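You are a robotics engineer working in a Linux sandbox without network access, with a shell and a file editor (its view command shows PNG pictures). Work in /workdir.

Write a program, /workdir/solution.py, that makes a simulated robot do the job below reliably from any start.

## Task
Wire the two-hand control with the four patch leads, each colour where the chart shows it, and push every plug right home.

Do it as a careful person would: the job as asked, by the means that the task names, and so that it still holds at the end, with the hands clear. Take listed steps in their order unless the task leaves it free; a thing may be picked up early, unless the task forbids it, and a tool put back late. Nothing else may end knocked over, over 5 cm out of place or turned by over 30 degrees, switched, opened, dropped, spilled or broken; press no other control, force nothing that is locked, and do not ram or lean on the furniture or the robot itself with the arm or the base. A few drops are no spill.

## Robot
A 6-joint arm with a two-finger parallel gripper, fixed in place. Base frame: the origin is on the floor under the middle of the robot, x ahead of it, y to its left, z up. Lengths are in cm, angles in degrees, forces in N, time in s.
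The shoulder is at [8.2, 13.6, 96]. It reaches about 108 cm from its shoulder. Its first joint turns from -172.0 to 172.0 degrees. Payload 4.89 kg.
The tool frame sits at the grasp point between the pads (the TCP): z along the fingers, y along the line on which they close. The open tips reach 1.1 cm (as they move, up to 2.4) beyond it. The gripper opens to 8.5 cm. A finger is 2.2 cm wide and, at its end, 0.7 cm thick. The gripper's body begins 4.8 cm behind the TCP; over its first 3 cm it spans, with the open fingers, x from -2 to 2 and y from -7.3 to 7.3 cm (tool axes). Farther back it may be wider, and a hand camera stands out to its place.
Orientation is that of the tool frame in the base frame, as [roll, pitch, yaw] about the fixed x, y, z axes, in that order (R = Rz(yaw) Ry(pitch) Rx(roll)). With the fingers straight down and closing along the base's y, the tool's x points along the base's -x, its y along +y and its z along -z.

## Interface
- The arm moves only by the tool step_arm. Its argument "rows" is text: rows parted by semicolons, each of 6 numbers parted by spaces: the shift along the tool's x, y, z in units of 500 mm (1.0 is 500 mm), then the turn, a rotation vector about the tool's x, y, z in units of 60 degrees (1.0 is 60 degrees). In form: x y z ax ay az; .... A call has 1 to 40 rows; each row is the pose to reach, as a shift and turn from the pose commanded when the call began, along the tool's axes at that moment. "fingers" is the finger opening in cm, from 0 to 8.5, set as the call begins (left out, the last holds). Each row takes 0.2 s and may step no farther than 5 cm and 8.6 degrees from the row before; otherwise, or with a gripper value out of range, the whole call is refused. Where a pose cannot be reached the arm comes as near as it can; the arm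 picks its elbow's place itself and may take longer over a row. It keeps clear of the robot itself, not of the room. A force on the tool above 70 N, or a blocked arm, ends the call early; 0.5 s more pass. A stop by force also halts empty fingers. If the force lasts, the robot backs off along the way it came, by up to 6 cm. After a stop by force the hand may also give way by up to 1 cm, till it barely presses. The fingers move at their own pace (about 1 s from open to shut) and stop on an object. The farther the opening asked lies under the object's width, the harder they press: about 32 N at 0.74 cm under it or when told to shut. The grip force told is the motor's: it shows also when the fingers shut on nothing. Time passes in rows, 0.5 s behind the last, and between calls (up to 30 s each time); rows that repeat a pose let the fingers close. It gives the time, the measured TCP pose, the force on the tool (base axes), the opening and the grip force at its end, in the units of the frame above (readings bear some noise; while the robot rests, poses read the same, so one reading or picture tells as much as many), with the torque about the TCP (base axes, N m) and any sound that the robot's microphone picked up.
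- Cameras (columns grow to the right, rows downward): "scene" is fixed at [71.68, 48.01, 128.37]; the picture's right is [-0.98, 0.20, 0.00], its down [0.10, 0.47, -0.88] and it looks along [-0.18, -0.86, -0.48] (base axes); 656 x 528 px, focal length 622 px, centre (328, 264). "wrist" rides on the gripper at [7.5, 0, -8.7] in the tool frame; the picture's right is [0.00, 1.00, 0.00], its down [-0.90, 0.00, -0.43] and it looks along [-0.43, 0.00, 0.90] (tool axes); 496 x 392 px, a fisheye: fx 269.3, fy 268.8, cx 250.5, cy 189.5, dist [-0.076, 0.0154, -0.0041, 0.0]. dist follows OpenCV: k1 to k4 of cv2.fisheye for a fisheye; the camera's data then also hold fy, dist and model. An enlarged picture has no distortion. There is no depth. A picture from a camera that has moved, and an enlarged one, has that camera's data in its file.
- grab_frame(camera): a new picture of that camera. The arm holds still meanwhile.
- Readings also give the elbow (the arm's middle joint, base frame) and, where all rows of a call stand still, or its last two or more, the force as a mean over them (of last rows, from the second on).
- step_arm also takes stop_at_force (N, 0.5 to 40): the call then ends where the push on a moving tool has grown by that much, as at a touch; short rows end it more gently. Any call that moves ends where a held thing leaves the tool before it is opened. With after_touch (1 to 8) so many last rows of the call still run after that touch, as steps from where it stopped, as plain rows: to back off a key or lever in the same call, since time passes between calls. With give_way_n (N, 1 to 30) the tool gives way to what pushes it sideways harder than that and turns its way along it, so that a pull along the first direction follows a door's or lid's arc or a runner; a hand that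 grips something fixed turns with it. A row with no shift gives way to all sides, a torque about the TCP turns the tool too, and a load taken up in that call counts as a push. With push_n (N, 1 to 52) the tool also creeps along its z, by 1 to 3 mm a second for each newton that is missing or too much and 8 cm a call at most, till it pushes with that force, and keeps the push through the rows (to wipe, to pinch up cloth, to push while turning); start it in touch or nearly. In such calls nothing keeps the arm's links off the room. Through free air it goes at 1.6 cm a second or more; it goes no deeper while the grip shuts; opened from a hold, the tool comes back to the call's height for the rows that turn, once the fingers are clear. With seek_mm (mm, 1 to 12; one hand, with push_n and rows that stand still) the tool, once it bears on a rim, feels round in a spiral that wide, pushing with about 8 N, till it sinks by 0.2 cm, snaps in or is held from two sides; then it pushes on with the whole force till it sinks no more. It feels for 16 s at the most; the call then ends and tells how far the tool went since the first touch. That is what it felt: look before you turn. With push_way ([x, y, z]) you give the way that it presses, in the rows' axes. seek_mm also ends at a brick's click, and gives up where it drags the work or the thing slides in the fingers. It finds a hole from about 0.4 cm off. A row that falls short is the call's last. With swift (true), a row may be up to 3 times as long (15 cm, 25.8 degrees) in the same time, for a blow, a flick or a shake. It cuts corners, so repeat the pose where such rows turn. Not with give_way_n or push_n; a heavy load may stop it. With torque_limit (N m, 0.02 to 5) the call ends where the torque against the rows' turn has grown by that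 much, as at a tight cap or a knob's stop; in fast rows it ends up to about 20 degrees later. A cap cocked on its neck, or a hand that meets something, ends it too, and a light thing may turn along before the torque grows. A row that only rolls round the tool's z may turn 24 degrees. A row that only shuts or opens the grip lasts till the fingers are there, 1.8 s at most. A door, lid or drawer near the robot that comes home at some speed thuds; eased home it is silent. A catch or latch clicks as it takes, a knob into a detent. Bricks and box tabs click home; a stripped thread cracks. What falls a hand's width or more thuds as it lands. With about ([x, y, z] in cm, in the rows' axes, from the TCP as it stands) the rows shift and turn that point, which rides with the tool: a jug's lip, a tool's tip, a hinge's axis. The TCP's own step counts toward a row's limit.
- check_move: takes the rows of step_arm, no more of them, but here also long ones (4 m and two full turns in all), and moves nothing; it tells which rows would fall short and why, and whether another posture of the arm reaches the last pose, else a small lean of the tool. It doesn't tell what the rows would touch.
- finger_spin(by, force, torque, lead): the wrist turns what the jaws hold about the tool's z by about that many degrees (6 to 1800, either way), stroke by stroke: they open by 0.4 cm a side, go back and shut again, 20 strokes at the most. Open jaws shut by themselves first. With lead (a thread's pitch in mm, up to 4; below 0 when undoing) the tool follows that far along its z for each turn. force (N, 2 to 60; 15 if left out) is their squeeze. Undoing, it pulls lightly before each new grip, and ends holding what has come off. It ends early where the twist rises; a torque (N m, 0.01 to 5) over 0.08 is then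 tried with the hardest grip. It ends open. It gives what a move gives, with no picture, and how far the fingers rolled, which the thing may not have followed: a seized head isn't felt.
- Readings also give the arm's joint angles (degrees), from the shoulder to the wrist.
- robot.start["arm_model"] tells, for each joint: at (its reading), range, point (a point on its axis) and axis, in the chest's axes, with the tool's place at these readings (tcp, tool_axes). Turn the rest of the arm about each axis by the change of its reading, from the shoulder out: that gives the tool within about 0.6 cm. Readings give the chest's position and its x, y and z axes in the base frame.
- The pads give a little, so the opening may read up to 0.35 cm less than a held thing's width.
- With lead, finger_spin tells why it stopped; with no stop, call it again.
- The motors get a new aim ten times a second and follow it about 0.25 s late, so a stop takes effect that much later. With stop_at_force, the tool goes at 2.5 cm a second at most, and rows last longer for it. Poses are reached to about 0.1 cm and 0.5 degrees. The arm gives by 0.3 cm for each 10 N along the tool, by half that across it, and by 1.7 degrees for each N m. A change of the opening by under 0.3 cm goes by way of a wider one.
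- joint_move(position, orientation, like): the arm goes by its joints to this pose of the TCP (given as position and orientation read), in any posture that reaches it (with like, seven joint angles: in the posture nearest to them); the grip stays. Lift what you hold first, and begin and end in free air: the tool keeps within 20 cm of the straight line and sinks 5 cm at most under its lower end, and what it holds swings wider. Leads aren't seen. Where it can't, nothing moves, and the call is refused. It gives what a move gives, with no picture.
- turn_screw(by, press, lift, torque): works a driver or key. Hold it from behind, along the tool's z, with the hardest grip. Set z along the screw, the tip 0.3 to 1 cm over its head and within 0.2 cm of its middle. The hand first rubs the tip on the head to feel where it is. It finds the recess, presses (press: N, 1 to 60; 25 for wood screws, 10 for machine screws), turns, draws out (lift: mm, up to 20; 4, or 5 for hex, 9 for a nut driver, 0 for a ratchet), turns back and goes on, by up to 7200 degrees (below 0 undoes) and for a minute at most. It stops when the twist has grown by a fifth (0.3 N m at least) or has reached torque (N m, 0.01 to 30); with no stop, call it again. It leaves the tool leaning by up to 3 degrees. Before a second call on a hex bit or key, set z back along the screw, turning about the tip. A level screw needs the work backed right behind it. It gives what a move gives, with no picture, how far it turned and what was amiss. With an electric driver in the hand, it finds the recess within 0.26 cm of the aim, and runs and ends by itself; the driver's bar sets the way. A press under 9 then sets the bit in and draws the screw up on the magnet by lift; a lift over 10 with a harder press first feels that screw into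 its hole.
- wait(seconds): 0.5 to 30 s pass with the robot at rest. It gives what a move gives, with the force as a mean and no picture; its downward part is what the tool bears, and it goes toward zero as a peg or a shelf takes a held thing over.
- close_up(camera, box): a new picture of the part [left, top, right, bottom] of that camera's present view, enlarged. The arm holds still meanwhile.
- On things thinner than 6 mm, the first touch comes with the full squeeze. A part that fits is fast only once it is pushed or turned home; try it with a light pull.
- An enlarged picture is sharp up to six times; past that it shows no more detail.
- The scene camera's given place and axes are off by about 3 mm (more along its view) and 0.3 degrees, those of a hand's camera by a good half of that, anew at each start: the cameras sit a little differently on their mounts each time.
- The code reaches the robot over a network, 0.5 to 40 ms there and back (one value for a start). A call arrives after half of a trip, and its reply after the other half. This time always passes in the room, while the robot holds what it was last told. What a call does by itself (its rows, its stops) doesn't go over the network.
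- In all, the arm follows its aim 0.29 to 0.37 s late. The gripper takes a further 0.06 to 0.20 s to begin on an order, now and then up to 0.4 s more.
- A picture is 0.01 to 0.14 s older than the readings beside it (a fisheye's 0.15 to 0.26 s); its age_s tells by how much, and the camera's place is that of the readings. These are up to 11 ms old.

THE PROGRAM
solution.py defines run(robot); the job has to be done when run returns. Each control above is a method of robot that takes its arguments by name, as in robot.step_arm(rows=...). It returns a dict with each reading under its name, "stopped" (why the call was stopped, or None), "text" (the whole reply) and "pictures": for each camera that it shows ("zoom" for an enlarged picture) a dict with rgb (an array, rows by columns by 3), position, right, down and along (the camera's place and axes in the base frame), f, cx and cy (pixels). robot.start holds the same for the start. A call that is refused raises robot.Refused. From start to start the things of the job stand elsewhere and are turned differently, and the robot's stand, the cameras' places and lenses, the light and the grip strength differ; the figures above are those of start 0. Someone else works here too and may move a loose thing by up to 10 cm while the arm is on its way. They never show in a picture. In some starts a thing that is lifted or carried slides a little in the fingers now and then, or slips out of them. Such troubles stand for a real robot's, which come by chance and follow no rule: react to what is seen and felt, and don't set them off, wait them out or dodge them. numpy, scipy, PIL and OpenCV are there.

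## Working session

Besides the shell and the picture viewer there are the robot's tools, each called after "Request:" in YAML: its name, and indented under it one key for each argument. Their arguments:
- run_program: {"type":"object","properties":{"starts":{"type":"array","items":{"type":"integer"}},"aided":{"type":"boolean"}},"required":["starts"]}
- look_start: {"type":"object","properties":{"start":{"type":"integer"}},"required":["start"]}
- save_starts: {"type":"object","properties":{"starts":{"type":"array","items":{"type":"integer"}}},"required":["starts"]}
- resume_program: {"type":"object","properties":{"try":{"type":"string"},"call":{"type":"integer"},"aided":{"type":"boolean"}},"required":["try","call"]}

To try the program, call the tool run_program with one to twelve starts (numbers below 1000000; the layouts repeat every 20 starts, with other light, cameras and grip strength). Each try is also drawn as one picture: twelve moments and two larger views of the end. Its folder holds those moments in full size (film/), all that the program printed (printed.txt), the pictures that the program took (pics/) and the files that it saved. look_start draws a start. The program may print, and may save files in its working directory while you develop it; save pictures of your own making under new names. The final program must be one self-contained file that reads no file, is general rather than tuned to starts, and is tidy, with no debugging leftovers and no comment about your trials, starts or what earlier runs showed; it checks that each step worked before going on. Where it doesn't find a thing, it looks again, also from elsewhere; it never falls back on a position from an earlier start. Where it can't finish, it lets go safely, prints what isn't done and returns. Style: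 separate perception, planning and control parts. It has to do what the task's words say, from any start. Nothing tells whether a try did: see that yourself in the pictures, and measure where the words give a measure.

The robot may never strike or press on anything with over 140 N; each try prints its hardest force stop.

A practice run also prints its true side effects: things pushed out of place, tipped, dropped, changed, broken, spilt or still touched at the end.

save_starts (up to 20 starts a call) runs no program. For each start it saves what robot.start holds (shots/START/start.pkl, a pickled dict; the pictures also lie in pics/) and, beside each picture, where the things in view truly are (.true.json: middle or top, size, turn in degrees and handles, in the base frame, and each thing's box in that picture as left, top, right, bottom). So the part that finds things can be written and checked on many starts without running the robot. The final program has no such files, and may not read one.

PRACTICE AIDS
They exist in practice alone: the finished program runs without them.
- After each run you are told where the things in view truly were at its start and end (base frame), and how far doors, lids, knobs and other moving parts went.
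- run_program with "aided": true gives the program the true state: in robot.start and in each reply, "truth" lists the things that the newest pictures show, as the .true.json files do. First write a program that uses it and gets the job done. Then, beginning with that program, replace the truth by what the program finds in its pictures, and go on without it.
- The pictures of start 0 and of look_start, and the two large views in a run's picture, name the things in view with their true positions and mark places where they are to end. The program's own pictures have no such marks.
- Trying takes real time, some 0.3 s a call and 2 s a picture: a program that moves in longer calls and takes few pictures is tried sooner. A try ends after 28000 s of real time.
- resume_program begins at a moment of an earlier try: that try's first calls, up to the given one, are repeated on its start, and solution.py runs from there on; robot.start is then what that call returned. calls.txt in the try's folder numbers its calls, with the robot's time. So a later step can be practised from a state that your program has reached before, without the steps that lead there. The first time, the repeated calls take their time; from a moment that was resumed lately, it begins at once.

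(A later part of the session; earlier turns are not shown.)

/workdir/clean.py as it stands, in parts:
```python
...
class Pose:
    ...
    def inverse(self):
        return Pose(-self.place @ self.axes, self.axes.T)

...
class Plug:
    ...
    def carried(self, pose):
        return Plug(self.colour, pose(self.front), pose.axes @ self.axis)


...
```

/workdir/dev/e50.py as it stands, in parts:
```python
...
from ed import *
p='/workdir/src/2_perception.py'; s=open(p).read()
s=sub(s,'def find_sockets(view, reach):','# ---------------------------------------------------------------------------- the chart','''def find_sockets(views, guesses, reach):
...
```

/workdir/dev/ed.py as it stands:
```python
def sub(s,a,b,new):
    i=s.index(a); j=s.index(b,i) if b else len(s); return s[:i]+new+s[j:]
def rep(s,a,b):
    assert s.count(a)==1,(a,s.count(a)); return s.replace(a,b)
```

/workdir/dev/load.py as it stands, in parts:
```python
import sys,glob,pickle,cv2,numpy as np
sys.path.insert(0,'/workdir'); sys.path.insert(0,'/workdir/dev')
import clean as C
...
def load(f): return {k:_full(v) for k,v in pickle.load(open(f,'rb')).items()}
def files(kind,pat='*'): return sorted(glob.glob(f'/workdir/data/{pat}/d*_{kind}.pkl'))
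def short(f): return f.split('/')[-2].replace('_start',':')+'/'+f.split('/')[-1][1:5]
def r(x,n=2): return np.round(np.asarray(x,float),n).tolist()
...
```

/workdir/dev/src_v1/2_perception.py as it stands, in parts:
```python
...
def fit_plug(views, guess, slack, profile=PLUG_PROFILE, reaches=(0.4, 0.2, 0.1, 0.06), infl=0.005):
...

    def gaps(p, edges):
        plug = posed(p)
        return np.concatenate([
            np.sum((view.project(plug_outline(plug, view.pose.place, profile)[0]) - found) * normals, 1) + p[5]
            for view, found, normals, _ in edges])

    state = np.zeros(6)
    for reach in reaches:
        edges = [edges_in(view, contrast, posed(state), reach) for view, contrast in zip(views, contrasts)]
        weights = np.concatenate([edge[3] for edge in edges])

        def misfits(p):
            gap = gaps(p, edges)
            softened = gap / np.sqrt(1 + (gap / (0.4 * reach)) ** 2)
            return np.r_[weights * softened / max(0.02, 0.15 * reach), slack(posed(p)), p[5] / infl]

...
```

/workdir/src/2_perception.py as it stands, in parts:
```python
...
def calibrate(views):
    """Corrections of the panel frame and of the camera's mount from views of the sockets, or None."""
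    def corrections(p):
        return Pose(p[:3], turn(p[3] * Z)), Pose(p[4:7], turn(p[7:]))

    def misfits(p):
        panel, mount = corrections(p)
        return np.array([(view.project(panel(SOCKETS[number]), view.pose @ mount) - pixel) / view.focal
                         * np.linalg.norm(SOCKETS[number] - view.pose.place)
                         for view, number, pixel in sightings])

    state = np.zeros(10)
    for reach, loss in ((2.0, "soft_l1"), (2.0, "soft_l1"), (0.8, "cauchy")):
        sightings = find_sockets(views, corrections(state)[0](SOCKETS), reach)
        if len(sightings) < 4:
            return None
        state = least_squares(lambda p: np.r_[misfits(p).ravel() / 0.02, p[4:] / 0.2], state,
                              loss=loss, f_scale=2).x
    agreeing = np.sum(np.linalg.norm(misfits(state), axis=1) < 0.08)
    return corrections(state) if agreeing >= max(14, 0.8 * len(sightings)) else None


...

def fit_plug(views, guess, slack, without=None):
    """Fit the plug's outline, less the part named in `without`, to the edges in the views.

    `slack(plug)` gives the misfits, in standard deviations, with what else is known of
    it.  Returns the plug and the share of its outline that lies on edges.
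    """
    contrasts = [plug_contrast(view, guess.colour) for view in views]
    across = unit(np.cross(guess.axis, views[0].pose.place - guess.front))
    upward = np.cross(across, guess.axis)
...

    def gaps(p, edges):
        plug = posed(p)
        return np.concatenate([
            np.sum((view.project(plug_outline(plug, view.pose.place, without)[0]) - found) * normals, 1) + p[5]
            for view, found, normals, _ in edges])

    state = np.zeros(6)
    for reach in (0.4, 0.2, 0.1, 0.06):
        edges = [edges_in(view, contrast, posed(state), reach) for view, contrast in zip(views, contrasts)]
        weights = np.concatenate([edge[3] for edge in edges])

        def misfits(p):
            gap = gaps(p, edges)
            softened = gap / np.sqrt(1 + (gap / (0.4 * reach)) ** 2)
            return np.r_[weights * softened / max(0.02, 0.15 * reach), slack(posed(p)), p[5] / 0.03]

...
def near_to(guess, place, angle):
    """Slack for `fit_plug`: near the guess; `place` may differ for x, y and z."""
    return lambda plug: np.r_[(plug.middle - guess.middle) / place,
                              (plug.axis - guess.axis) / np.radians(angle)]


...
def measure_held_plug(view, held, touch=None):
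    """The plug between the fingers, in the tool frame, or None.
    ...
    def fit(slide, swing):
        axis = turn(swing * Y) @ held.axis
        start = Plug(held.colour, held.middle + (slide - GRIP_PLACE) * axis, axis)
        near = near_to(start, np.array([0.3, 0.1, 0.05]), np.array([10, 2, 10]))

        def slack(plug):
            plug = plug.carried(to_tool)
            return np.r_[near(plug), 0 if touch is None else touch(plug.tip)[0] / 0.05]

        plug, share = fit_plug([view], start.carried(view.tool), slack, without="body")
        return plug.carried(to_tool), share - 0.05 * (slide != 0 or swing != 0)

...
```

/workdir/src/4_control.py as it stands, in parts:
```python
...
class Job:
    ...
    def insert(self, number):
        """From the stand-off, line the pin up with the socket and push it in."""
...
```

```bash
cd /workdir; sed -i 's/for reach, loss in ((2.0, "soft_l1"), (2.0, "soft_l1"), (0.8, "cauchy")):/for reach, loss in ((2.0, "soft_l1"), (1.5, "cauchy")):/' src/2_perception.py
python3 - <<'E'
import sys; sys.path.insert(0,'/workdir/dev')
from ed import *
p='/workdir/src/2_perception.py'; s=open(p).read()
s=rep(s,'def fit_plug(views, guess, slack, without=None):','def fit_plug(views, guess, slack, without=None, reaches=(0.4, 0.2, 0.1, 0.06)):')
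s=rep(s,'    for reach in (0.4, 0.2, 0.1, 0.06):','    for reach in reaches:')
open(p,'w').write(s)
E
sh mk.sh; cd dev; cat > t43.py <<'E'
from load import *
from multiprocessing import Pool
def one(f):
    d=load(f); v=d['views'][0]; held=d['guess']; touch=d['args'][0] if d['args'] else None
    to_tool=v.tool.inverse()
    near=near_to(held,np.array([0.3,0.1,0.05]),np.array([10,2,10]))
    def slack(p):
        p=p.carried(to_tool); return np.r_[near(p),0 if touch is None else touch(p.tip)[0]/0.05]
    out=[]
    T=min([t for t in d['truth'] if t.colour==held.colour],key=lambda t:np.linalg.norm(t.middle-v.tool.place),default=None)
    if T is None: return None
    for reaches in ((0.4,0.2,0.1,0.06),(0.1,0.06,0.06)):
        p,s=fit_plug([v],held.carried(v.tool),slack,'body',reaches)
        out.append((s,np.degrees(np.arcsin(p.axis[2])-np.arcsin(T.axis[2])),p.tip))
    return short(f),held.colour,v.tool.place[2]>5,out
if __name__=='__main__':
    cv2.setNumThreads(1)
    fs=files('held','018*')+files('held','02*')
    R=[x for x in Pool(4).map(one,fs) if x]
    for up in (False,True):
      for k in (0,1):
        s=np.array([x[3][k][0] for x in R if x[2]==up]); ds=np.array([x[3][k][1] for x in R if x[2]==up])
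        print(up,k,len(s),r(np.percentile(s,[1,5,25,50])),r(np.percentile(abs(ds),[50,90,99,100])))
    for n,c,up,o in R:
        if np.linalg.norm(o[0][2]-o[1][2])>0.08: print(n,c,up,r(o[0][:2]),r(o[1][:2]),r(o[0][2]-o[1][2]))
E
nproc; time python3 t43.py
```

```text
2
False 0 292 [0.93, 0.95, 1.0, 1.0] [0.47, 1.01, 1.45, 3.31]
False 1 292 [0.43, 0.76, 0.98, 1.0] [0.54, 1.14, 6.69, 9.31]
True 0 302 [0.88, 0.9, 1.0, 1.0] [0.86, 1.75, 5.58, 19.19]
True 1 302 [0.9, 0.95, 1.0, 1.0] [0.81, 1.57, 2.68, 19.22]
018:12/0080 black False [0.98, 0.34] [0.74, 1.69] [-0.05, -0.13, -0.09]
018:12/0105 black False [0.93, -0.79] [0.67, -1.09] [-0.15, -0.09, 0.0]
018:13/0030 black True [0.9, 3.0] [1.0, -1.71] [0.07, 0.02, 0.32]
018:13/0058 black True [0.9, 5.38] [1.0, 0.06] [0.07, 0.01, 0.36]
018:14/0035 black True [0.9, 4.79] [1.0, -0.79] [0.07, -0.0, 0.37]
018:14/0064 black True [0.88, 2.37] [0.93, -0.23] [0.03, 0.0, 0.17]
018:15/0116 black True [0.88, 1.2] [0.93, -0.54] [0.03, -0.0, 0.12]
018:17/0085 black True [0.86, 2.53] [0.98, -0.76] [0.06, 0.01, 0.22]
018:18/0061 black True [0.88, 4.51] [1.0, -0.11] [0.07, 0.0, 0.31]
018:3/0095 black True [0.88, 4.32] [1.0, -0.92] [0.07, 0.01, 0.35]
018:4/0104 black True [0.9, 6.89] [1.0, -0.08] [0.08, 0.0, 0.47]
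018:8/0031 black True [0.88, 2.39] [1.0, -1.78] [0.07, 0.02, 0.28]
018:8/0058 black True [0.88, 5.74] [1.0, -0.43] [0.08, 0.01, 0.41]
020:25/0030 red False [1.0, -0.47] [0.29, 5.74] [0.05, -0.09, -0.42]
020:25/0075 black False [0.95, -0.16] [0.6, 0.7] [-0.01, -0.14, -0.06]
020:25/0102 black False [0.93, -0.02] [0.83, 4.81] [-0.1, -0.22, -0.34]
020:27/0105 red False [0.98, -3.31] [0.29, -7.51] [-0.05, 0.27, 0.32]
020:31/0104 black False [1.0, -0.6] [0.93, 0.55] [-0.06, -0.02, -0.08]
020:32/0031 red False [1.0, -1.02] [0.43, 9.27] [0.19, 0.15, -0.68]
020:32/0082 black False [1.0, -0.22] [0.48, 4.87] [0.08, 0.1, -0.36]
020:32/0130 blue False [1.0, -0.92] [0.43, 6.6] [0.14, 0.07, -0.5]
020:32/0181 yellow False [1.0, -0.55] [0.55, 9.31] [0.15, 0.08, -0.66]
020:36/0109 black False [0.98, 0.23] [0.74, 1.4] [-0.12, -0.04, -0.08]
020:39/0084 black False [0.98, -1.03] [0.86, 0.62] [-0.05, -0.09, -0.11]
020:39/0115 black False [0.93, -1.07] [0.79, 5.8] [0.2, -0.24, -0.46]
021:1009/0077 black False [0.98, -0.58] [0.74, 0.56] [-0.04, -0.12, -0.08]
021:204/0054 black False [0.95, -0.48] [0.74, -1.99] [-0.11, -0.07, 0.09]
021:308/0106 black False [0.98, -0.25] [0.62, -0.52] [0.08, 0.11, 0.0]
021:413/0059 black True [0.86, 5.58] [1.0, -0.21] [0.14, -0.05, 0.42]
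021:514/0034 black False [0.93, -0.02] [0.62, 1.62] [0.04, -0.19, -0.11]
021:514/0060 black False [0.95, -0.33] [0.62, 2.22] [-0.08, -0.12, -0.16]
021:615/0077 black False [0.98, -0.15] [0.79, 1.54] [0.0, -0.1, -0.11]
real	1m2.488s
user	1m56.945s
sys	0m2.549s
```

```bash
cd /workdir; python3 - <<'E'
import sys; sys.path.insert(0,'/workdir/dev')
from ed import *
p='/workdir/src/2_perception.py'; s=open(p).read()
s=rep(s,'def fit_plug(views, guess, slack, without=None, reaches=(0.4, 0.2, 0.1, 0.06)):','def fit_plug(views, guess, slack, without=None, first_reach=0.4):')
s=rep(s,'    for reach in reaches:','    for reach in np.minimum((0.4, 0.2, 0.1, 0.06), first_reach):')
s=rep(s,'''        plug, share = fit_plug([view], start.carried(view.tool), slack, without="body")
''','''        plug, share = max((fit_plug([view], start.carried(view.tool), slack, "body", reach)
                           for reach in (0.4, 0.1)), key=lambda result: result[1])
''')
open(p,'w').write(s)
E
sh mk.sh; cd dev; cat > t44.py <<'E'
from load import *
from multiprocessing import Pool
def one(f):
    d=load(f); v=d['views'][0]; held=d['guess']; touch=d['args'][0] if d['args'] else None
    T=min([t for t in d['truth'] if t.colour==held.colour],key=lambda t:np.linalg.norm(t.middle-v.tool.place),default=None)
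    if T is None: return None
    p=measure_held_plug(v,held,touch)
    if p is None: return short(f),held.colour,99,None
    p=p.carried(v.tool)
    return short(f),held.colour,np.degrees(np.arcsin(p.axis[2])-np.arcsin(T.axis[2])),r(p.tip-T.tip)
if __name__=='__main__':
    cv2.setNumThreads(1)
    R=[x for x in Pool(2).map(one,files('held','018*')+files('held','02*')) if x]
    print(len(R),r(np.percentile([abs(x[2]) for x in R],[50,90,99])))
    for x in R:
        if abs(x[2])>2.3: print(x)
E
python3 t44.py
```

```text
594 [0.63, 1.37, 2.17]
('018:16/0110', 'black', np.float64(3.990306417787265), [-0.04, -0.1, 0.14])
('018:7/0036', 'black', np.float64(-3.7220157346829246), [-0.03, -0.21, -0.03])
('020:27/0105', 'red', np.float64(-3.314238791652633), [-0.14, -0.01, -0.14])
('021:413/0065', 'black', np.float64(2.8892708306403327), [-0.1, 0.12, 0.0])
('021:907/0209', 'yellow', np.float64(-19.19128446835616), [0.27, -0.26, -0.67])
```

Request:
run_program:
  starts: [413,1009,907,1300,1401,1505,1606,1710,1811,1912,2019,2113]
  aided: true

```text
start 413: the program ran to its end; ended at 438 s after 226 calls; force stops 0; side effects: none; picture: runs/022_start413/film.png
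truly, at the start (base frame, cm): red patch lead middle [70.1, -11.2, 74.3]; red plug middle [75.3, -21.9, 74.6], turned -169.0 degrees; red plug middle [69.5, -23.1, 74.6], turned -169.0 degrees; yellow patch lead middle [83.8, -4.4, 74.3]; yellow plug middle [92.7, -12.3, 74.6], turned -146.0 degrees; yellow plug middle [87.7, -15.6, 74.6], turned -146.0 degrees; black patch lead middle [40.4, -46.2, 74.4]; black plug middle [52.2, -45.9, 74.6], turned -108.0 degrees; black plug middle [50.1, -54.6, 74.6], turned -118.0 degrees; blue patch lead middle [44.3, -56.0, 74.3]; blue plug middle [52.6, -63.9, 74.6], turned -151.0 degrees; blue plug middle [47.9, -67.8, 74.6], turned -150.0 degrees
truly, at the end (base frame, cm): red patch lead middle [68.0, -23.8, 76.2]; red plug middle [79.3, -28.4, 78.2], turned -135.0 degrees; red plug middle [72.8, -34.9, 78.2], turned -135.0 degrees; yellow patch lead middle [61.7, -33.5, 77.4]; yellow plug middle [59.7, -47.9, 78.2], turned -135.0 degrees; yellow plug middle [76.1, -31.5, 78.2], turned -135.0 degrees; black patch lead middle [53.8, -38.4, 76.0]; black plug middle [66.2, -41.4, 78.2], turned -135.0 degrees; black plug middle [56.6, -51.0, 78.2], turned -135.0 degrees; blue patch lead middle [59.7, -33.8, 76.4]; blue plug middle [63.1, -44.5, 78.2], turned -135.0 degrees; blue plug middle [69.6, -38.0, 78.2], turned -135.0 degrees; left hand button middle [81.5, -33.7, 81.6], slid to -0.0 (shut 0.0, open 0.4); right hand button middle [61.9, -53.2, 81.6], slid to -0.0 (shut 0.0, open 0.4)
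truly, parts that move: left hand button slides from 0 (shut) to 4 (open) mm: -0 at the start, -0 to -0 on the way, -0 at the end; right hand button slides from 0 (shut) to 4 (open) mm: -0 at the start, -0 to -0 on the way, -0 at the end
All eight plugs are right home.
 real 448 cpu 20

start 1009: the program ran to its end; ended at 493 s after 258 calls; force stops 0; side effects: none; picture: runs/022_start1009/film.png
truly, at the start (base frame, cm): red patch lead middle [49.3, -5.4, 74.1]; red plug middle [58.9, -12.5, 74.6], turned -141.0 degrees; red plug middle [54.3, -16.2, 74.6], turned -141.0 degrees; yellow patch lead middle [64.3, -3.4, 74.3]; yellow plug middle [74.8, -8.9, 74.6], turned -132.0 degrees; yellow plug middle [70.8, -13.3, 74.6], turned -132.0 degrees; black patch lead middle [19.0, -33.7, 73.9]; black plug middle [28.3, -41.0, 74.6], turned -143.0 degrees; black plug middle [23.5, -44.6, 74.6], turned -143.0 degrees; blue patch lead middle [26.0, -50.2, 74.3]; blue plug middle [36.2, -56.9, 74.6], turned -151.0 degrees; blue plug middle [31.0, -59.8, 74.6], turned -151.0 degrees; left hand button middle [63.8, -30.1, 81.6], slid to -0.0 (shut 0.0, open 0.4); right hand button middle [44.3, -49.6, 81.6], slid to -0.0 (shut 0.0, open 0.4); wiring chart middle [76.0, -52.8, 87.3], turned -152.0 degrees
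truly, at the end (base frame, cm): red patch lead middle [50.3, -20.2, 76.2]; red plug middle [61.6, -24.8, 78.2], turned -135.0 degrees; red plug middle [55.1, -31.3, 78.2], turned -135.0 degrees; yellow patch lead middle [44.0, -29.8, 77.4]; yellow plug middle [42.1, -44.3, 78.2], turned -135.0 degrees; yellow plug middle [58.5, -27.9, 78.2], turned -135.0 degrees; black patch lead middle [36.3, -34.6, 76.1]; black plug middle [48.6, -37.8, 78.2], turned -135.0 degrees; black plug middle [39.0, -47.4, 78.2], turned -135.0 degrees; blue patch lead middle [40.3, -32.0, 77.1]; blue plug middle [52.0, -34.4, 78.2], turned 45.0 degrees; blue plug middle [45.5, -40.9, 78.2], turned -135.0 degrees; right hand button middle [44.3, -49.6, 81.6], slid to -0.0 (shut 0.0, open 0.4); left hand button middle [63.8, -30.1, 81.6], slid to -0.0 (shut 0.0, open 0.4)
truly, parts that move: left hand button slides from 0 (shut) to 4 (open) mm: -0 at the start, -0 to -0 on the way, -0 at the end; right hand button slides from 0 (shut) to 4 (open) mm: -0 at the start, -0 to -0 on the way, -0 at the end
Lead blue: the plug slipped out of the fingers.
All eight plugs are right home.
 real 511 cpu 23

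start 907: the program ran to its end; ended at 522 s after 262 calls; force stops 0; side effects: none; picture: runs/022_start907/film.png
truly, at the start (base frame, cm): red patch lead middle [72.9, -7.5, 74.3]; red plug middle [81.4, -15.8, 74.6], turned -149.0 degrees; red plug middle [76.2, -18.9, 74.6], turned -149.0 degrees; yellow patch lead middle [82.6, -13.1, 74.3]; yellow plug middle [91.2, -18.3, 74.6], turned -114.0 degrees; yellow plug middle [88.7, -23.7, 74.6], turned -114.0 degrees; black patch lead middle [33.8, -37.9, 74.2]; black plug middle [43.3, -45.0, 74.6], turned -141.0 degrees; black plug middle [38.7, -48.7, 74.6], turned -141.0 degrees; blue patch lead middle [33.8, -50.9, 74.3]; blue plug middle [40.4, -60.8, 74.6], turned -162.0 degrees; blue plug middle [34.7, -62.7, 74.6], turned -162.0 degrees; left hand button middle [77.9, -30.1, 81.6], slid to -0.0 (shut 0.0, open 0.4); right hand button middle [58.4, -49.7, 81.6], slid to -0.0 (shut 0.0, open 0.4); wiring chart middle [73.9, -62.0, 87.3], turned -137.0 degrees
truly, at the end (base frame, cm): red patch lead middle [64.5, -20.2, 76.2]; red plug middle [75.7, -24.8, 78.2], turned -135.0 degrees; red plug middle [69.2, -31.3, 78.2], turned -135.0 degrees; yellow patch lead middle [58.7, -30.4, 77.8]; yellow plug middle [56.2, -44.3, 78.2], turned -135.0 degrees; yellow plug middle [72.6, -27.9, 78.2], turned -135.0 degrees; black patch lead middle [50.3, -34.9, 76.0]; black plug middle [62.7, -37.8, 78.2], turned -135.0 degrees; black plug middle [53.1, -47.4, 78.2], turned -135.0 degrees; blue patch lead middle [56.2, -30.2, 76.4]; blue plug middle [59.6, -40.9, 78.2], turned -135.0 degrees; blue plug middle [66.1, -34.4, 78.2], turned -135.0 degrees; left hand button middle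 [77.9, -30.1, 81.6], slid to -0.0 (shut 0.0, open 0.4); right hand button middle [58.4, -49.7, 81.6], slid to -0.0 (shut 0.0, open 0.4); wiring chart middle [73.9, -62.0, 87.3], turned -137.0 degrees
truly, parts that move: left hand button slides from 0 (shut) to 4 (open) mm: -0 at the start, -0 to -0 on the way, -0 at the end; right hand button slides from 0 (shut) to 4 (open) mm: -0 at the start, -0 to -0 on the way, -0 at the end
Lead blue: the plug does not lie properly in the fingers.
All eight plugs are right home.
 real 500 cpu 31

start 1300: the program ran to its end; ended at 447 s after 229 calls; force stops 0; side effects: none; picture: runs/022_start1300/film.png
truly, at the start (base frame, cm): red patch lead middle [55.7, -12.3, 74.0]; red plug middle [66.9, -16.5, 74.6], turned -125.0 degrees; red plug middle [63.5, -21.3, 74.6], turned -125.0 degrees; yellow patch lead middle [71.9, -3.6, 74.3]; yellow plug middle [81.8, -10.2, 74.6], turned -138.0 degrees; yellow plug middle [77.3, -14.2, 74.6], turned -138.0 degrees; black patch lead middle [39.7, -37.3, 74.3]; black plug middle [49.3, -44.3, 74.6], turned -141.0 degrees; black plug middle [44.7, -48.1, 74.6], turned -141.0 degrees; blue patch lead middle [36.8, -67.0, 74.3]; blue plug middle [48.5, -69.2, 74.6], turned -115.0 degrees; blue plug middle [45.9, -74.6, 74.6], turned -115.0 degrees
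truly, at the end (base frame, cm): red patch lead middle [60.9, -23.8, 76.2]; red plug middle [72.2, -28.4, 78.2], turned -135.0 degrees; red plug middle [65.7, -34.9, 78.2], turned -135.0 degrees; yellow patch lead middle [54.7, -33.5, 77.3]; yellow plug middle [52.7, -47.9, 78.2], turned -135.0 degrees; yellow plug middle [69.1, -31.5, 78.2], turned -135.0 degrees; black patch lead middle [46.7, -38.4, 76.1]; black plug middle [59.2, -41.4, 78.2], turned -135.0 degrees; black plug middle [49.6, -51.0, 78.2], turned -135.0 degrees; blue patch lead middle [52.4, -33.9, 76.4]; blue plug middle [56.1, -44.5, 78.2], turned -135.0 degrees; blue plug middle [62.6, -38.0, 78.2], turned -135.0 degrees; right hand button middle [54.9, -53.2, 81.6], slid to -0.0 (shut 0.0, open 0.4); left hand button middle [74.4, -33.7, 81.6], slid to -0.0 (shut 0.0, open 0.4)
truly, parts that move: right hand button slides from 0 (shut) to 4 (open) mm: -0 at the start, -0 to -0 on the way, -0 at the end; left hand button slides from 0 (shut) to 4 (open) mm: -0 at the start, -0 to -0 on the way, -0 at the end
All eight plugs are right home.
 real 451 cpu 20

start 1401: the program ran to its end; ended at 451 s after 233 calls; force stops 0; side effects: none; picture: runs/022_start1401/film.png
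truly, at the start (base frame, cm): red patch lead middle [48.8, -14.5, 74.3]; red plug middle [60.7, -13.5, 74.6], turned -100.0 degrees; red plug middle [59.7, -19.4, 74.6], turned -100.0 degrees; yellow patch lead middle [75.1, 5.0, 74.3]; yellow plug middle [83.7, -3.2, 74.6], turned -148.0 degrees; yellow plug middle [78.6, -6.3, 74.6], turned -148.0 degrees; black patch lead middle [32.9, -23.5, 74.2]; black plug middle [40.9, -32.3, 74.6], turned -152.0 degrees; black plug middle [35.7, -35.0, 74.6], turned -152.0 degrees; blue patch lead middle [25.9, -51.3, 74.3]; blue plug middle [37.8, -51.3, 74.6], turned -105.0 degrees; blue plug middle [36.3, -57.1, 74.6], turned -105.0 degrees; left hand button middle [70.9, -23.1, 81.6], slid to -0.0 (shut 0.0, open 0.4); black workpiece middle [83.1, 7.4, 75.2], turned -135.0 degrees; red workpiece middle [89.1, 2.1, 75.2], turned -135.0 degrees; silver workpiece middle [89.1, 12.7, 75.2], turned -135.0 degrees
truly, at the end (base frame, cm): red patch lead middle [57.6, -13.0, 76.2]; red plug middle [68.7, -17.7, 78.2], turned -135.0 degrees; red plug middle [62.2, -24.2, 78.2], turned -135.0 degrees; yellow patch lead middle [51.2, -22.9, 77.2]; yellow plug middle [49.1, -37.3, 78.2], turned -135.0 degrees; yellow plug middle [65.5, -20.9, 78.2], turned -135.0 degrees; black patch lead middle [43.3, -27.7, 76.0]; black plug middle [55.6, -30.8, 78.2], turned -135.0 degrees; black plug middle [46.0, -40.4, 78.2], turned -135.0 degrees; blue patch lead middle [48.9, -23.3, 76.4]; blue plug middle [52.5, -33.9, 78.2], turned -135.0 degrees; blue plug middle [59.0, -27.4, 78.2], turned -135.0 degrees; right hand button middle [51.3, -42.6, 81.6], slid to -0.0 (shut 0.0, open 0.4); left hand button middle [70.9, -23.1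, 81.6], slid to -0.0 (shut 0.0, open 0.4)
truly, parts that move: left hand button slides from 0 (shut) to 4 (open) mm: -0 at the start, -0 to -0 on the way, -0 at the end; right hand button slides from 0 (shut) to 4 (open) mm: -0 at the start, -0 to -0 on the way, -0 at the end
All eight plugs are right home.
 real 425 cpu 19

start 1505: the program ran to its end; ended at 460 s after 233 calls; force stops 0; side effects: none; picture: runs/022_start1505/film.png
truly, at the start (base frame, cm): red patch lead middle [60.6, 0.0, 74.3]; red plug middle [65.6, -10.8, 74.6], turned -170.0 degrees; red plug middle [59.7, -11.8, 74.6], turned -170.0 degrees; yellow patch lead middle [79.0, -0.2, 74.3]; yellow plug middle [87.6, -8.4, 74.6], turned -148.0 degrees; yellow plug middle [82.5, -11.6, 74.6], turned -148.0 degrees; black patch lead middle [30.6, -23.9, 74.1]; black plug middle [41.4, -28.7, 74.6], turned -128.0 degrees; black plug middle [37.7, -33.3, 74.6], turned -128.0 degrees; blue patch lead middle [28.6, -53.5, 74.3]; blue plug middle [40.0, -57.1, 74.6], turned -123.0 degrees; blue plug middle [36.8, -62.1, 74.6], turned -123.0 degrees; left hand button middle [70.8, -23.1, 81.6], slid to -0.0 (shut 0.0, open 0.4); right hand button middle [51.3, -42.6, 81.6], slid to -0.0 (shut 0.0, open 0.4)
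truly, at the end (base frame, cm): red patch lead middle [57.4, -13.1, 76.2]; red plug middle [68.7, -17.8, 78.2], turned -135.0 degrees; red plug middle [62.2, -24.3, 78.2], turned -135.0 degrees; yellow patch lead middle [51.1, -22.8, 77.4]; yellow plug middle [49.1, -37.3, 78.2], turned -135.0 degrees; yellow plug middle [65.5, -20.9, 78.2], turned -135.0 degrees; black patch lead middle [43.2, -27.7, 76.0]; black plug middle [55.6, -30.8, 78.2], turned -135.0 degrees; black plug middle [46.0, -40.4, 78.2], turned -135.0 degrees; blue patch lead middle [49.0, -23.1, 76.4]; blue plug middle [52.5, -33.9, 78.2], turned -135.0 degrees; blue plug middle [59.0, -27.4, 78.2], turned -135.0 degrees; right hand button middle [51.3, -42.6, 81.6], slid to -0.0 (shut 0.0, open 0.4); left hand button middle [70.8, -23.1, 81.6], slid to -0.0 (shut 0.0, open 0.4)
truly, parts that move: left hand button slides from 0 (shut) to 4 (open) mm: -0 at the start, -0 to -0 on the way, -0 at the end; right hand button slides from 0 (shut) to 4 (open) mm: -0 at the start, -0 to -0 on the way, -0 at the end
All eight plugs are right home.
 real 443 cpu 19

start 1606: the program ran to its end; ended at 454 s after 234 calls; force stops 0; side effects: none; picture: runs/022_start1606/film.png
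truly, at the start (base frame, cm): red patch lead middle [51.8, -8.6, 74.0]; red plug middle [62.6, -13.4, 74.6], turned -128.0 degrees; red plug middle [59.0, -18.0, 74.6], turned -128.0 degrees; yellow patch lead middle [68.5, -14.6, 74.3]; yellow plug middle [79.1, -17.9, 74.6], turned -111.0 degrees; yellow plug middle [76.9, -23.5, 74.6], turned -111.0 degrees; black patch lead middle [33.1, -33.5, 74.3]; black plug middle [40.2, -43.0, 74.6], turned -158.0 degrees; black plug middle [34.6, -45.2, 74.6], turned -158.0 degrees; blue patch lead middle [19.8, -51.1, 74.3]; blue plug middle [30.0, -57.1, 74.6], turned -135.0 degrees; blue plug middle [25.8, -61.3, 74.6], turned -135.0 degrees; right hand button middle [47.8, -53.2, 81.6], slid to -0.0 (shut 0.0, open 0.4)
truly, at the end (base frame, cm): red patch lead middle [53.8, -23.8, 76.1]; red plug middle [65.1, -28.4, 78.2], turned -135.0 degrees; red plug middle [58.6, -34.9, 78.2], turned -135.0 degrees; yellow patch lead middle [47.6, -33.6, 77.6]; yellow plug middle [45.6, -47.9, 78.2], turned -135.0 degrees; yellow plug middle [62.0, -31.5, 78.2], turned -135.0 degrees; black patch lead middle [39.7, -38.3, 76.0]; black plug middle [52.1, -41.4, 78.2], turned -135.0 degrees; black plug middle [42.5, -51.0, 78.2], turned -135.0 degrees; blue patch lead middle [45.5, -33.8, 76.5]; blue plug middle [49.0, -44.5, 78.2], turned -135.0 degrees; blue plug middle [55.5, -38.0, 78.2], turned -135.0 degrees; left hand button middle [67.3, -33.7, 81.6], slid to -0.0 (shut 0.0, open 0.4); right hand button middle [47.8, -53.2, 81.6], slid to -0.0 (shut 0.0, open 0.4); wiring chart middle [77.5, -52.4, 87.3], turned -137.0 degrees
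truly, parts that move: right hand button slides from 0 (shut) to 4 (open) mm: -0 at the start, -0 to -0 on the way, -0 at the end; left hand button slides from 0 (shut) to 4 (open) mm: -0 at the start, -0 to -0 on the way, -0 at the end
All eight plugs are right home.
 real 433 cpu 21

start 1710: the program ran to its end; ended at 541 s after 276 calls; force stops 0; side effects: none; picture: runs/022_start1710/film.png
truly, at the start (base frame, cm): red patch lead middle [35.5, -9.3, 73.8]; red plug middle [45.8, -15.3, 74.6], turned -135.0 degrees; red plug middle [41.6, -19.5, 74.6], turned -135.0 degrees; yellow patch lead middle [59.1, -11.0, 74.3]; yellow plug middle [70.0, -15.8, 74.6], turned -128.0 degrees; yellow plug middle [66.3, -20.5, 74.6], turned -128.0 degrees; black patch lead middle [14.9, -41.5, 74.3]; black plug middle [26.2, -45.4, 74.6], turned -124.0 degrees; black plug middle [22.9, -50.4, 74.6], turned -124.0 degrees; blue patch lead middle [19.4, -62.4, 74.3]; blue plug middle [24.7, -73.1, 74.6], turned -169.0 degrees; blue plug middle [18.8, -74.3, 74.6], turned -169.0 degrees; right hand button middle [33.7, -53.2, 81.6], slid to -0.0 (shut 0.0, open 0.4)
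truly, at the end (base frame, cm): red patch lead middle [39.8, -23.8, 76.1]; red plug middle [51.0, -28.4, 78.2], turned -135.0 degrees; red plug middle [44.5, -34.9, 78.2], turned -135.0 degrees; yellow patch lead middle [33.6, -33.6, 77.2]; yellow plug middle [31.5, -47.9, 78.2], turned -136.0 degrees; yellow plug middle [47.9, -31.5, 78.2], turned -135.0 degrees; black patch lead middle [25.6, -38.3, 76.0]; black plug middle [38.0, -41.4, 78.2], turned -135.0 degrees; black plug middle [28.4, -51.0, 78.2], turned -135.0 degrees; blue patch lead middle [31.3, -33.9, 76.4]; blue plug middle [34.9, -44.5, 78.2], turned -135.0 degrees; blue plug middle [41.4, -38.0, 78.2], turned -135.0 degrees; left hand button middle [53.2, -33.7, 81.6], slid to -0.0 (shut 0.0, open 0.4); right hand button middle [33.7, -53.2, 81.6], slid to -0.0 (shut 0.0, open 0.4); wiring chart middle [63.7, -52.8, 87.3], turned -118.0 degrees
truly, parts that move: right hand button slides from 0 (shut) to 4 (open) mm: -0 at the start, -0 to -0 on the way, -0 at the end; left hand button slides from 0 (shut) to 4 (open) mm: -0 at the start, -0 to -0 on the way, -0 at the end
All eight plugs are right home.
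 real 489 cpu 19

start 1811: the program ran to its end; ended at 470 s after 253 calls; force stops 0; side effects: none; picture: runs/022_start1811/film.png
truly, at the start (base frame, cm): red patch lead middle [57.0, -18.1, 74.3]; red plug middle [68.9, -19.5, 74.6], turned -111.0 degrees; red plug middle [66.7, -25.1, 74.6], turned -111.0 degrees; yellow patch lead middle [77.3, -10.8, 74.3]; yellow plug middle [85.6, -19.4, 74.6], turned -150.0 degrees; yellow plug middle [80.4, -22.3, 74.6], turned -150.0 degrees; black patch lead middle [35.8, -36.4, 74.2]; black plug middle [44.4, -44.6, 74.6], turned -149.0 degrees; black plug middle [39.3, -47.7, 74.6], turned -149.0 degrees; blue patch lead middle [36.8, -63.0, 74.3]; blue plug middle [48.5, -64.9, 74.6], turned -114.0 degrees; blue plug middle [46.1, -70.3, 74.6], turned -114.0 degrees
truly, at the end (base frame, cm): red patch lead middle [61.0, -23.7, 76.1]; red plug middle [72.2, -28.3, 78.2], turned -135.0 degrees; red plug middle [65.7, -34.9, 78.2], turned -135.0 degrees; yellow patch lead middle [54.7, -33.6, 77.3]; yellow plug middle [52.7, -47.9, 78.2], turned -135.0 degrees; yellow plug middle [69.1, -31.5, 78.2], turned -135.0 degrees; black patch lead middle [46.8, -38.3, 76.0]; black plug middle [59.2, -41.4, 78.2], turned -135.0 degrees; black plug middle [49.6, -51.0, 78.2], turned -135.0 degrees; blue patch lead middle [52.3, -34.0, 76.5]; blue plug middle [56.1, -44.5, 78.2], turned -135.0 degrees; blue plug middle [62.6, -38.0, 78.2], turned -135.0 degrees; right hand button middle [54.9, -53.2, 81.6], slid to -0.0 (shut 0.0, open 0.4); left hand button middle [74.4, -33.7, 81.6], slid to -0.0 (shut 0.0, open 0.4)
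truly, parts that move: left hand button slides from 0 (shut) to 4 (open) mm: -0 at the start, -0 to -0 on the way, -0 at the end; right hand button slides from 0 (shut) to 4 (open) mm: -0 at the start, -0 to -0 on the way, -0 at the end
Lead yellow: the plug slipped out of the fingers.
All eight plugs are right home.
 real 472 cpu 21

start 1912: the program ran to its end; ended at 443 s after 227 calls; force stops 0; side effects: none; picture: runs/022_start1912/film.png
truly, at the start (base frame, cm): red patch lead middle [47.5, -17.2, 74.3]; red plug middle [58.2, -22.5, 74.6], turned -131.0 degrees; red plug middle [54.2, -27.0, 74.6], turned -131.0 degrees; yellow patch lead middle [61.3, -12.3, 74.3]; yellow plug middle [71.3, -18.7, 74.6], turned -137.0 degrees; yellow plug middle [66.9, -22.7, 74.6], turned -137.0 degrees; black patch lead middle [18.8, -36.5, 74.1]; black plug middle [27.5, -44.6, 74.6], turned -147.0 degrees; black plug middle [22.5, -47.8, 74.6], turned -147.0 degrees; blue patch lead middle [6.7, -59.1, 74.3]; blue plug middle [16.6, -65.8, 74.6], turned -139.0 degrees; blue plug middle [12.1, -69.7, 74.6], turned -139.0 degrees; left hand button middle [56.7, -37.2, 81.6], slid to -0.0 (shut 0.0, open 0.4); right hand button middle [37.2, -56.7, 81.6], slid to -0.0 (shut 0.0, open 0.4); wiring chart middle [69.8, -55.4, 87.3], turned -128.0 degrees
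truly, at the end (base frame, cm): red patch lead middle [43.3, -27.3, 76.2]; red plug middle [54.5, -31.9, 78.2], turned -135.0 degrees; red plug middle [48.0, -38.4, 78.2], turned -135.0 degrees; yellow patch lead middle [37.0, -37.0, 77.4]; yellow plug middle [35.0, -51.4, 78.2], turned -135.0 degrees; yellow plug middle [51.4, -35.0, 78.2], turned -135.0 degrees; black patch lead middle [29.1, -41.9, 76.0]; black plug middle [41.5, -44.9, 78.2], turned -135.0 degrees; black plug middle [31.9, -54.5, 78.2], turned -135.0 degrees; blue patch lead middle [34.8, -37.3, 76.4]; blue plug middle [38.4, -48.0, 78.2], turned -135.0 degrees; blue plug middle [44.9, -41.5, 78.2], turned -135.0 degrees; left hand button middle [56.7, -37.2, 81.6], slid to -0.0 (shut 0.0, open 0.4); right hand button middle [37.2, -56.7, 81.6], slid to -0.0 (shut 0.0, open 0.4)
truly, parts that move: left hand button slides from 0 (shut) to 4 (open) mm: -0 at the start, -0 to -0 on the way, -0 at the end; right hand button slides from 0 (shut) to 4 (open) mm: -0 at the start, -0 to -0 on the way, -0 at the end
All eight plugs are right home.
 real 428 cpu 19

start 2019: the program ran to its end; ended at 443 s after 235 calls; force stops 0; side effects: none; picture: runs/022_start2019/film.png
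truly, at the start (base frame, cm): red patch lead middle [52.2, -21.5, 74.3]; red plug middle [62.0, -28.4, 74.6], turned -140.0 degrees; red plug middle [57.4, -32.2, 74.6], turned -140.0 degrees; yellow patch lead middle [76.8, -22.8, 74.3]; yellow plug middle [88.4, -25.1, 74.6], turned -116.0 degrees; yellow plug middle [85.8, -30.5, 74.6], turned -116.0 degrees; black patch lead middle [37.6, -36.3, 74.3]; black plug middle [46.3, -44.5, 74.6], turned -148.0 degrees; black plug middle [41.2, -47.7, 74.6], turned -148.0 degrees; blue patch lead middle [30.8, -66.6, 74.3]; blue plug middle [39.1, -75.0, 74.6], turned -150.0 degrees; blue plug middle [33.9, -78.0, 74.6], turned -150.0 degrees; left hand button middle [70.8, -37.2, 81.6], slid to -0.0 (shut 0.0, open 0.4)
truly, at the end (base frame, cm): red patch lead middle [57.4, -27.3, 76.2]; red plug middle [68.6, -31.9, 78.2], turned -135.0 degrees; red plug middle [62.1, -38.4, 78.2], turned -135.0 degrees; yellow patch lead middle [51.1, -36.9, 77.4]; yellow plug middle [49.1, -51.4, 78.2], turned -135.0 degrees; yellow plug middle [65.5, -35.0, 78.2], turned -135.0 degrees; black patch lead middle [43.1, -42.0, 76.1]; black plug middle [55.6, -44.9, 78.2], turned -135.0 degrees; black plug middle [46.0, -54.5, 78.2], turned -135.0 degrees; blue patch lead middle [48.8, -37.5, 76.5]; blue plug middle [52.5, -48.0, 78.2], turned -135.0 degrees; blue plug middle [59.0, -41.5, 78.2], turned -135.0 degrees; left hand button middle [70.8, -37.2, 81.6], slid to -0.0 (shut 0.0, open 0.4); right hand button middle [51.3, -56.7, 81.6], slid to -0.0 (shut 0.0, open 0.4); wiring chart middle [75.8, -55.6, 87.3], turned -136.0 degrees
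truly, parts that move: left hand button slides from 0 (shut) to 4 (open) mm: -0 at the start, -0 to -0 on the way, -0 at the end; right hand button slides from 0 (shut) to 4 (open) mm: -0 at the start, -0 to -0 on the way, -0 at the end
All eight plugs are right home.
 real 430 cpu 20

start 2113: the program ran to its end; ended at 451 s after 226 calls; force stops 0; side effects: none; picture: runs/022_start2113/film.png
truly, at the start (base frame, cm): red patch lead middle [70.1, -11.2, 74.3]; red plug middle [75.3, -21.9, 74.6], turned -169.0 degrees; red plug middle [69.5, -23.1, 74.6], turned -169.0 degrees; yellow patch lead middle [83.8, -4.4, 74.3]; yellow plug middle [92.7, -12.3, 74.6], turned -146.0 degrees; yellow plug middle [87.7, -15.6, 74.6], turned -146.0 degrees; black patch lead middle [40.4, -46.2, 74.4]; black plug middle [52.2, -45.9, 74.6], turned -108.0 degrees; black plug middle [50.1, -54.6, 74.6], turned -118.0 degrees; blue patch lead middle [44.3, -56.0, 74.3]; blue plug middle [52.6, -63.9, 74.6], turned -151.0 degrees; blue plug middle [47.9, -67.8, 74.6], turned -150.0 degrees; left hand button middle [81.5, -33.7, 81.6], slid to -0.0 (shut 0.0, open 0.4)
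truly, at the end (base frame, cm): red patch lead middle [68.1, -23.7, 76.1]; red plug middle [79.3, -28.4, 78.2], turned -135.0 degrees; red plug middle [72.8, -34.9, 78.2], turned -135.0 degrees; yellow patch lead middle [61.8, -33.5, 77.1]; yellow plug middle [59.7, -47.9, 78.2], turned -135.0 degrees; yellow plug middle [76.1, -31.5, 78.2], turned -135.0 degrees; black patch lead middle [53.8, -38.3, 76.0]; black plug middle [66.2, -41.4, 78.2], turned -135.0 degrees; black plug middle [56.6, -51.0, 78.2], turned -135.0 degrees; blue patch lead middle [59.6, -33.9, 76.5]; blue plug middle [63.1, -44.5, 78.2], turned -135.0 degrees; blue plug middle [69.6, -38.0, 78.2], turned -135.0 degrees; right hand button middle [61.9, -53.2, 81.6], slid to -0.0 (shut 0.0, open 0.4); left hand button middle [81.5, -33.7, 81.6], slid to -0.0 (shut 0.0, open 0.4)
truly, parts that move: left hand button slides from 0 (shut) to 4 (open) mm: -0 at the start, -0 to -0 on the way, -0 at the end; right hand button slides from 0 (shut) to 4 (open) mm: -0 at the start, -0 to -0 on the way, -0 at the end
All eight plugs are right home.
 real 433 cpu 19
```

```bash
cd /workdir; python3 dev/sum.py 022 | awk '/^==/{n=0} n++<10'; for d in runs/022_*; do echo $d $(grep calib $d/log.txt | cut -d' ' -f4,5) $(grep calib $d/log.txt | awk '{print $NF}') seat $(grep '\] seat' $d/log.txt | sed 's/.* c\[\([-0-9.]*\),.*/\1/' | sort -n | sed -n '1p;$p'); done
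```

```text
== 022_start413 surveys 10 loose 8 miss 0 regrip 0 lay 0
== 022_start907 surveys 13 loose 11 miss 0 regrip 0 lay 0
   [125 241s] grasp (10.0, 1.9, True, [-0.0, -0.0, 2.32], [0.07, -0.25, -0.97])
   [130 248s] grasp (8.3, 3.3, False, [-1.01, 0.31, 2.9], [0.37, -0.33, -0.87])
   [137 260s] held False None 0.55/30 moved None w 1.17
   Lead blue: the plug does not lie properly in the fingers.
   [147 280s] grasp (6.1, 1.9, True, [-0.49, -0.0, 2.41], [0.07, -0.25, -0.97])
   [153 287s] grasp (7.5, 3.3, False, [-0.42, 0.13, 2.55], [0.36, -0.35, -0.87])
== 022_start1009 surveys 11 loose 11 miss 0 regrip 0 lay 0
   [82 157s] held False black c[-6.11, -2.38, 4.39] h-0 s5.4 ERR[0.21, -0.14, -0.15] dh-1 ds1.4 1.0/2 moved [-0.09, -0.03, -0.36] w 1.21
   [124 229s] grasp None
   [136 244s] !! stopped in row 5: the held thing left the tool; the commanded pose is now the measured one None
   Lead blue: the plug slipped out of the fingers.
   [145 258s] grasp None
   [174 319s] grasp (3.5, 1.9, True, [-0.5, 0.01, 2.14], [0.15, 0.14, -0.98])
== 022_start1300 surveys 11 loose 8 miss 0 regrip 0 lay 0
== 022_start1401 surveys 10 loose 8 miss 0 regrip 0 lay 0
== 022_start1505 surveys 10 loose 8 miss 0 regrip 0 lay 0
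== 022_start1606 surveys 10 loose 8 miss 0 regrip 0 lay 0
   [97 168s] grasp (5.5, 4.1, True, [-0.41, -0.25, 2.34], [0.28, 0.21, -0.94])
== 022_start1710 surveys 10 loose 8 miss 0 regrip 4 lay 0
   [93 170s] regrip
   [128 236s] regrip
   [213 428s] regrip
   [258 517s] regrip
== 022_start1811 surveys 12 loose 9 miss 0 regrip 0 lay 0
   [106 179s] held False black c[-10.73, -20.69, 0.7] h-55 s-0.6 ERR[-0.2, -0.07, 0.01] dh-0 ds-0.6 0.98/2 moved [0.04, -0.24, -0.0] w 1.26
   [183 335s] !! stopped in row 6: the held thing left the tool; the commanded pose is now the measured one None
   Lead yellow: the plug slipped out of the fingers.
== 022_start1912 surveys 10 loose 8 miss 0 regrip 0 lay 0
== 022_start2019 surveys 12 loose 8 miss 0 regrip 0 lay 0
   [108 185s] held False black c[-6.11, -2.43, 4.35] h0 s3.5 ERR[0.02, 0.17, -0.12] dh1 ds0.5 1.0/2 moved [-0.1, -0.02, -0.26] w 1.24
   [124 208s] grasp (3.5, 1.9, True, [0.0, 0.0, 2.32], [0.12, -0.23, -0.97])
== 022_start2113 surveys 10 loose 8 miss 0 regrip 0 lay 0
   [123 225s] held False blue c[5.3, -28.2, 0.72] h-16 s-0.9 ERR[0.0, -0.2, 0.04] dh0 ds-0.9 1.0/2 moved [0.07, -0.23, 0.06] w 1.23
   [172 336s] held False yellow c[-3.98, 30.77, 0.67] h-11 s-0.8 ERR[0.01, -0.21, -0.11] dh-0 ds-0.8 1.0/2 moved [0.0, -0.27, 0.06] w 1.29
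runs/022_start1009 [18, 32] -45.08) seat -0.91 -0.85
runs/022_start1300 [37, 37] -45.02) seat -0.92 -0.89
runs/022_start1401 [30, 38] -45.0) seat -0.93 -0.9
runs/022_start1505 [37, 33] -44.98) seat -0.94 -0.87
runs/022_start1606 [37, 37] -45.08) seat -0.91 -0.84
runs/022_start1710 [37, 37] -45.2) seat -1.03 -0.9
runs/022_start1811 [37, 37] -45.02) seat -0.94 -0.89
runs/022_start1912 [37, 37] -45.02) seat -0.94 -0.9
runs/022_start2019 [37, 37] -45.0) seat -0.94 -0.88
runs/022_start2113 [36, 36] -44.95) seat -0.96 -0.88
runs/022_start413 [37, 37] -45.03) seat -0.95 -0.89
runs/022_start907 [24, 36] -45.06) seat -0.94 -0.87
```

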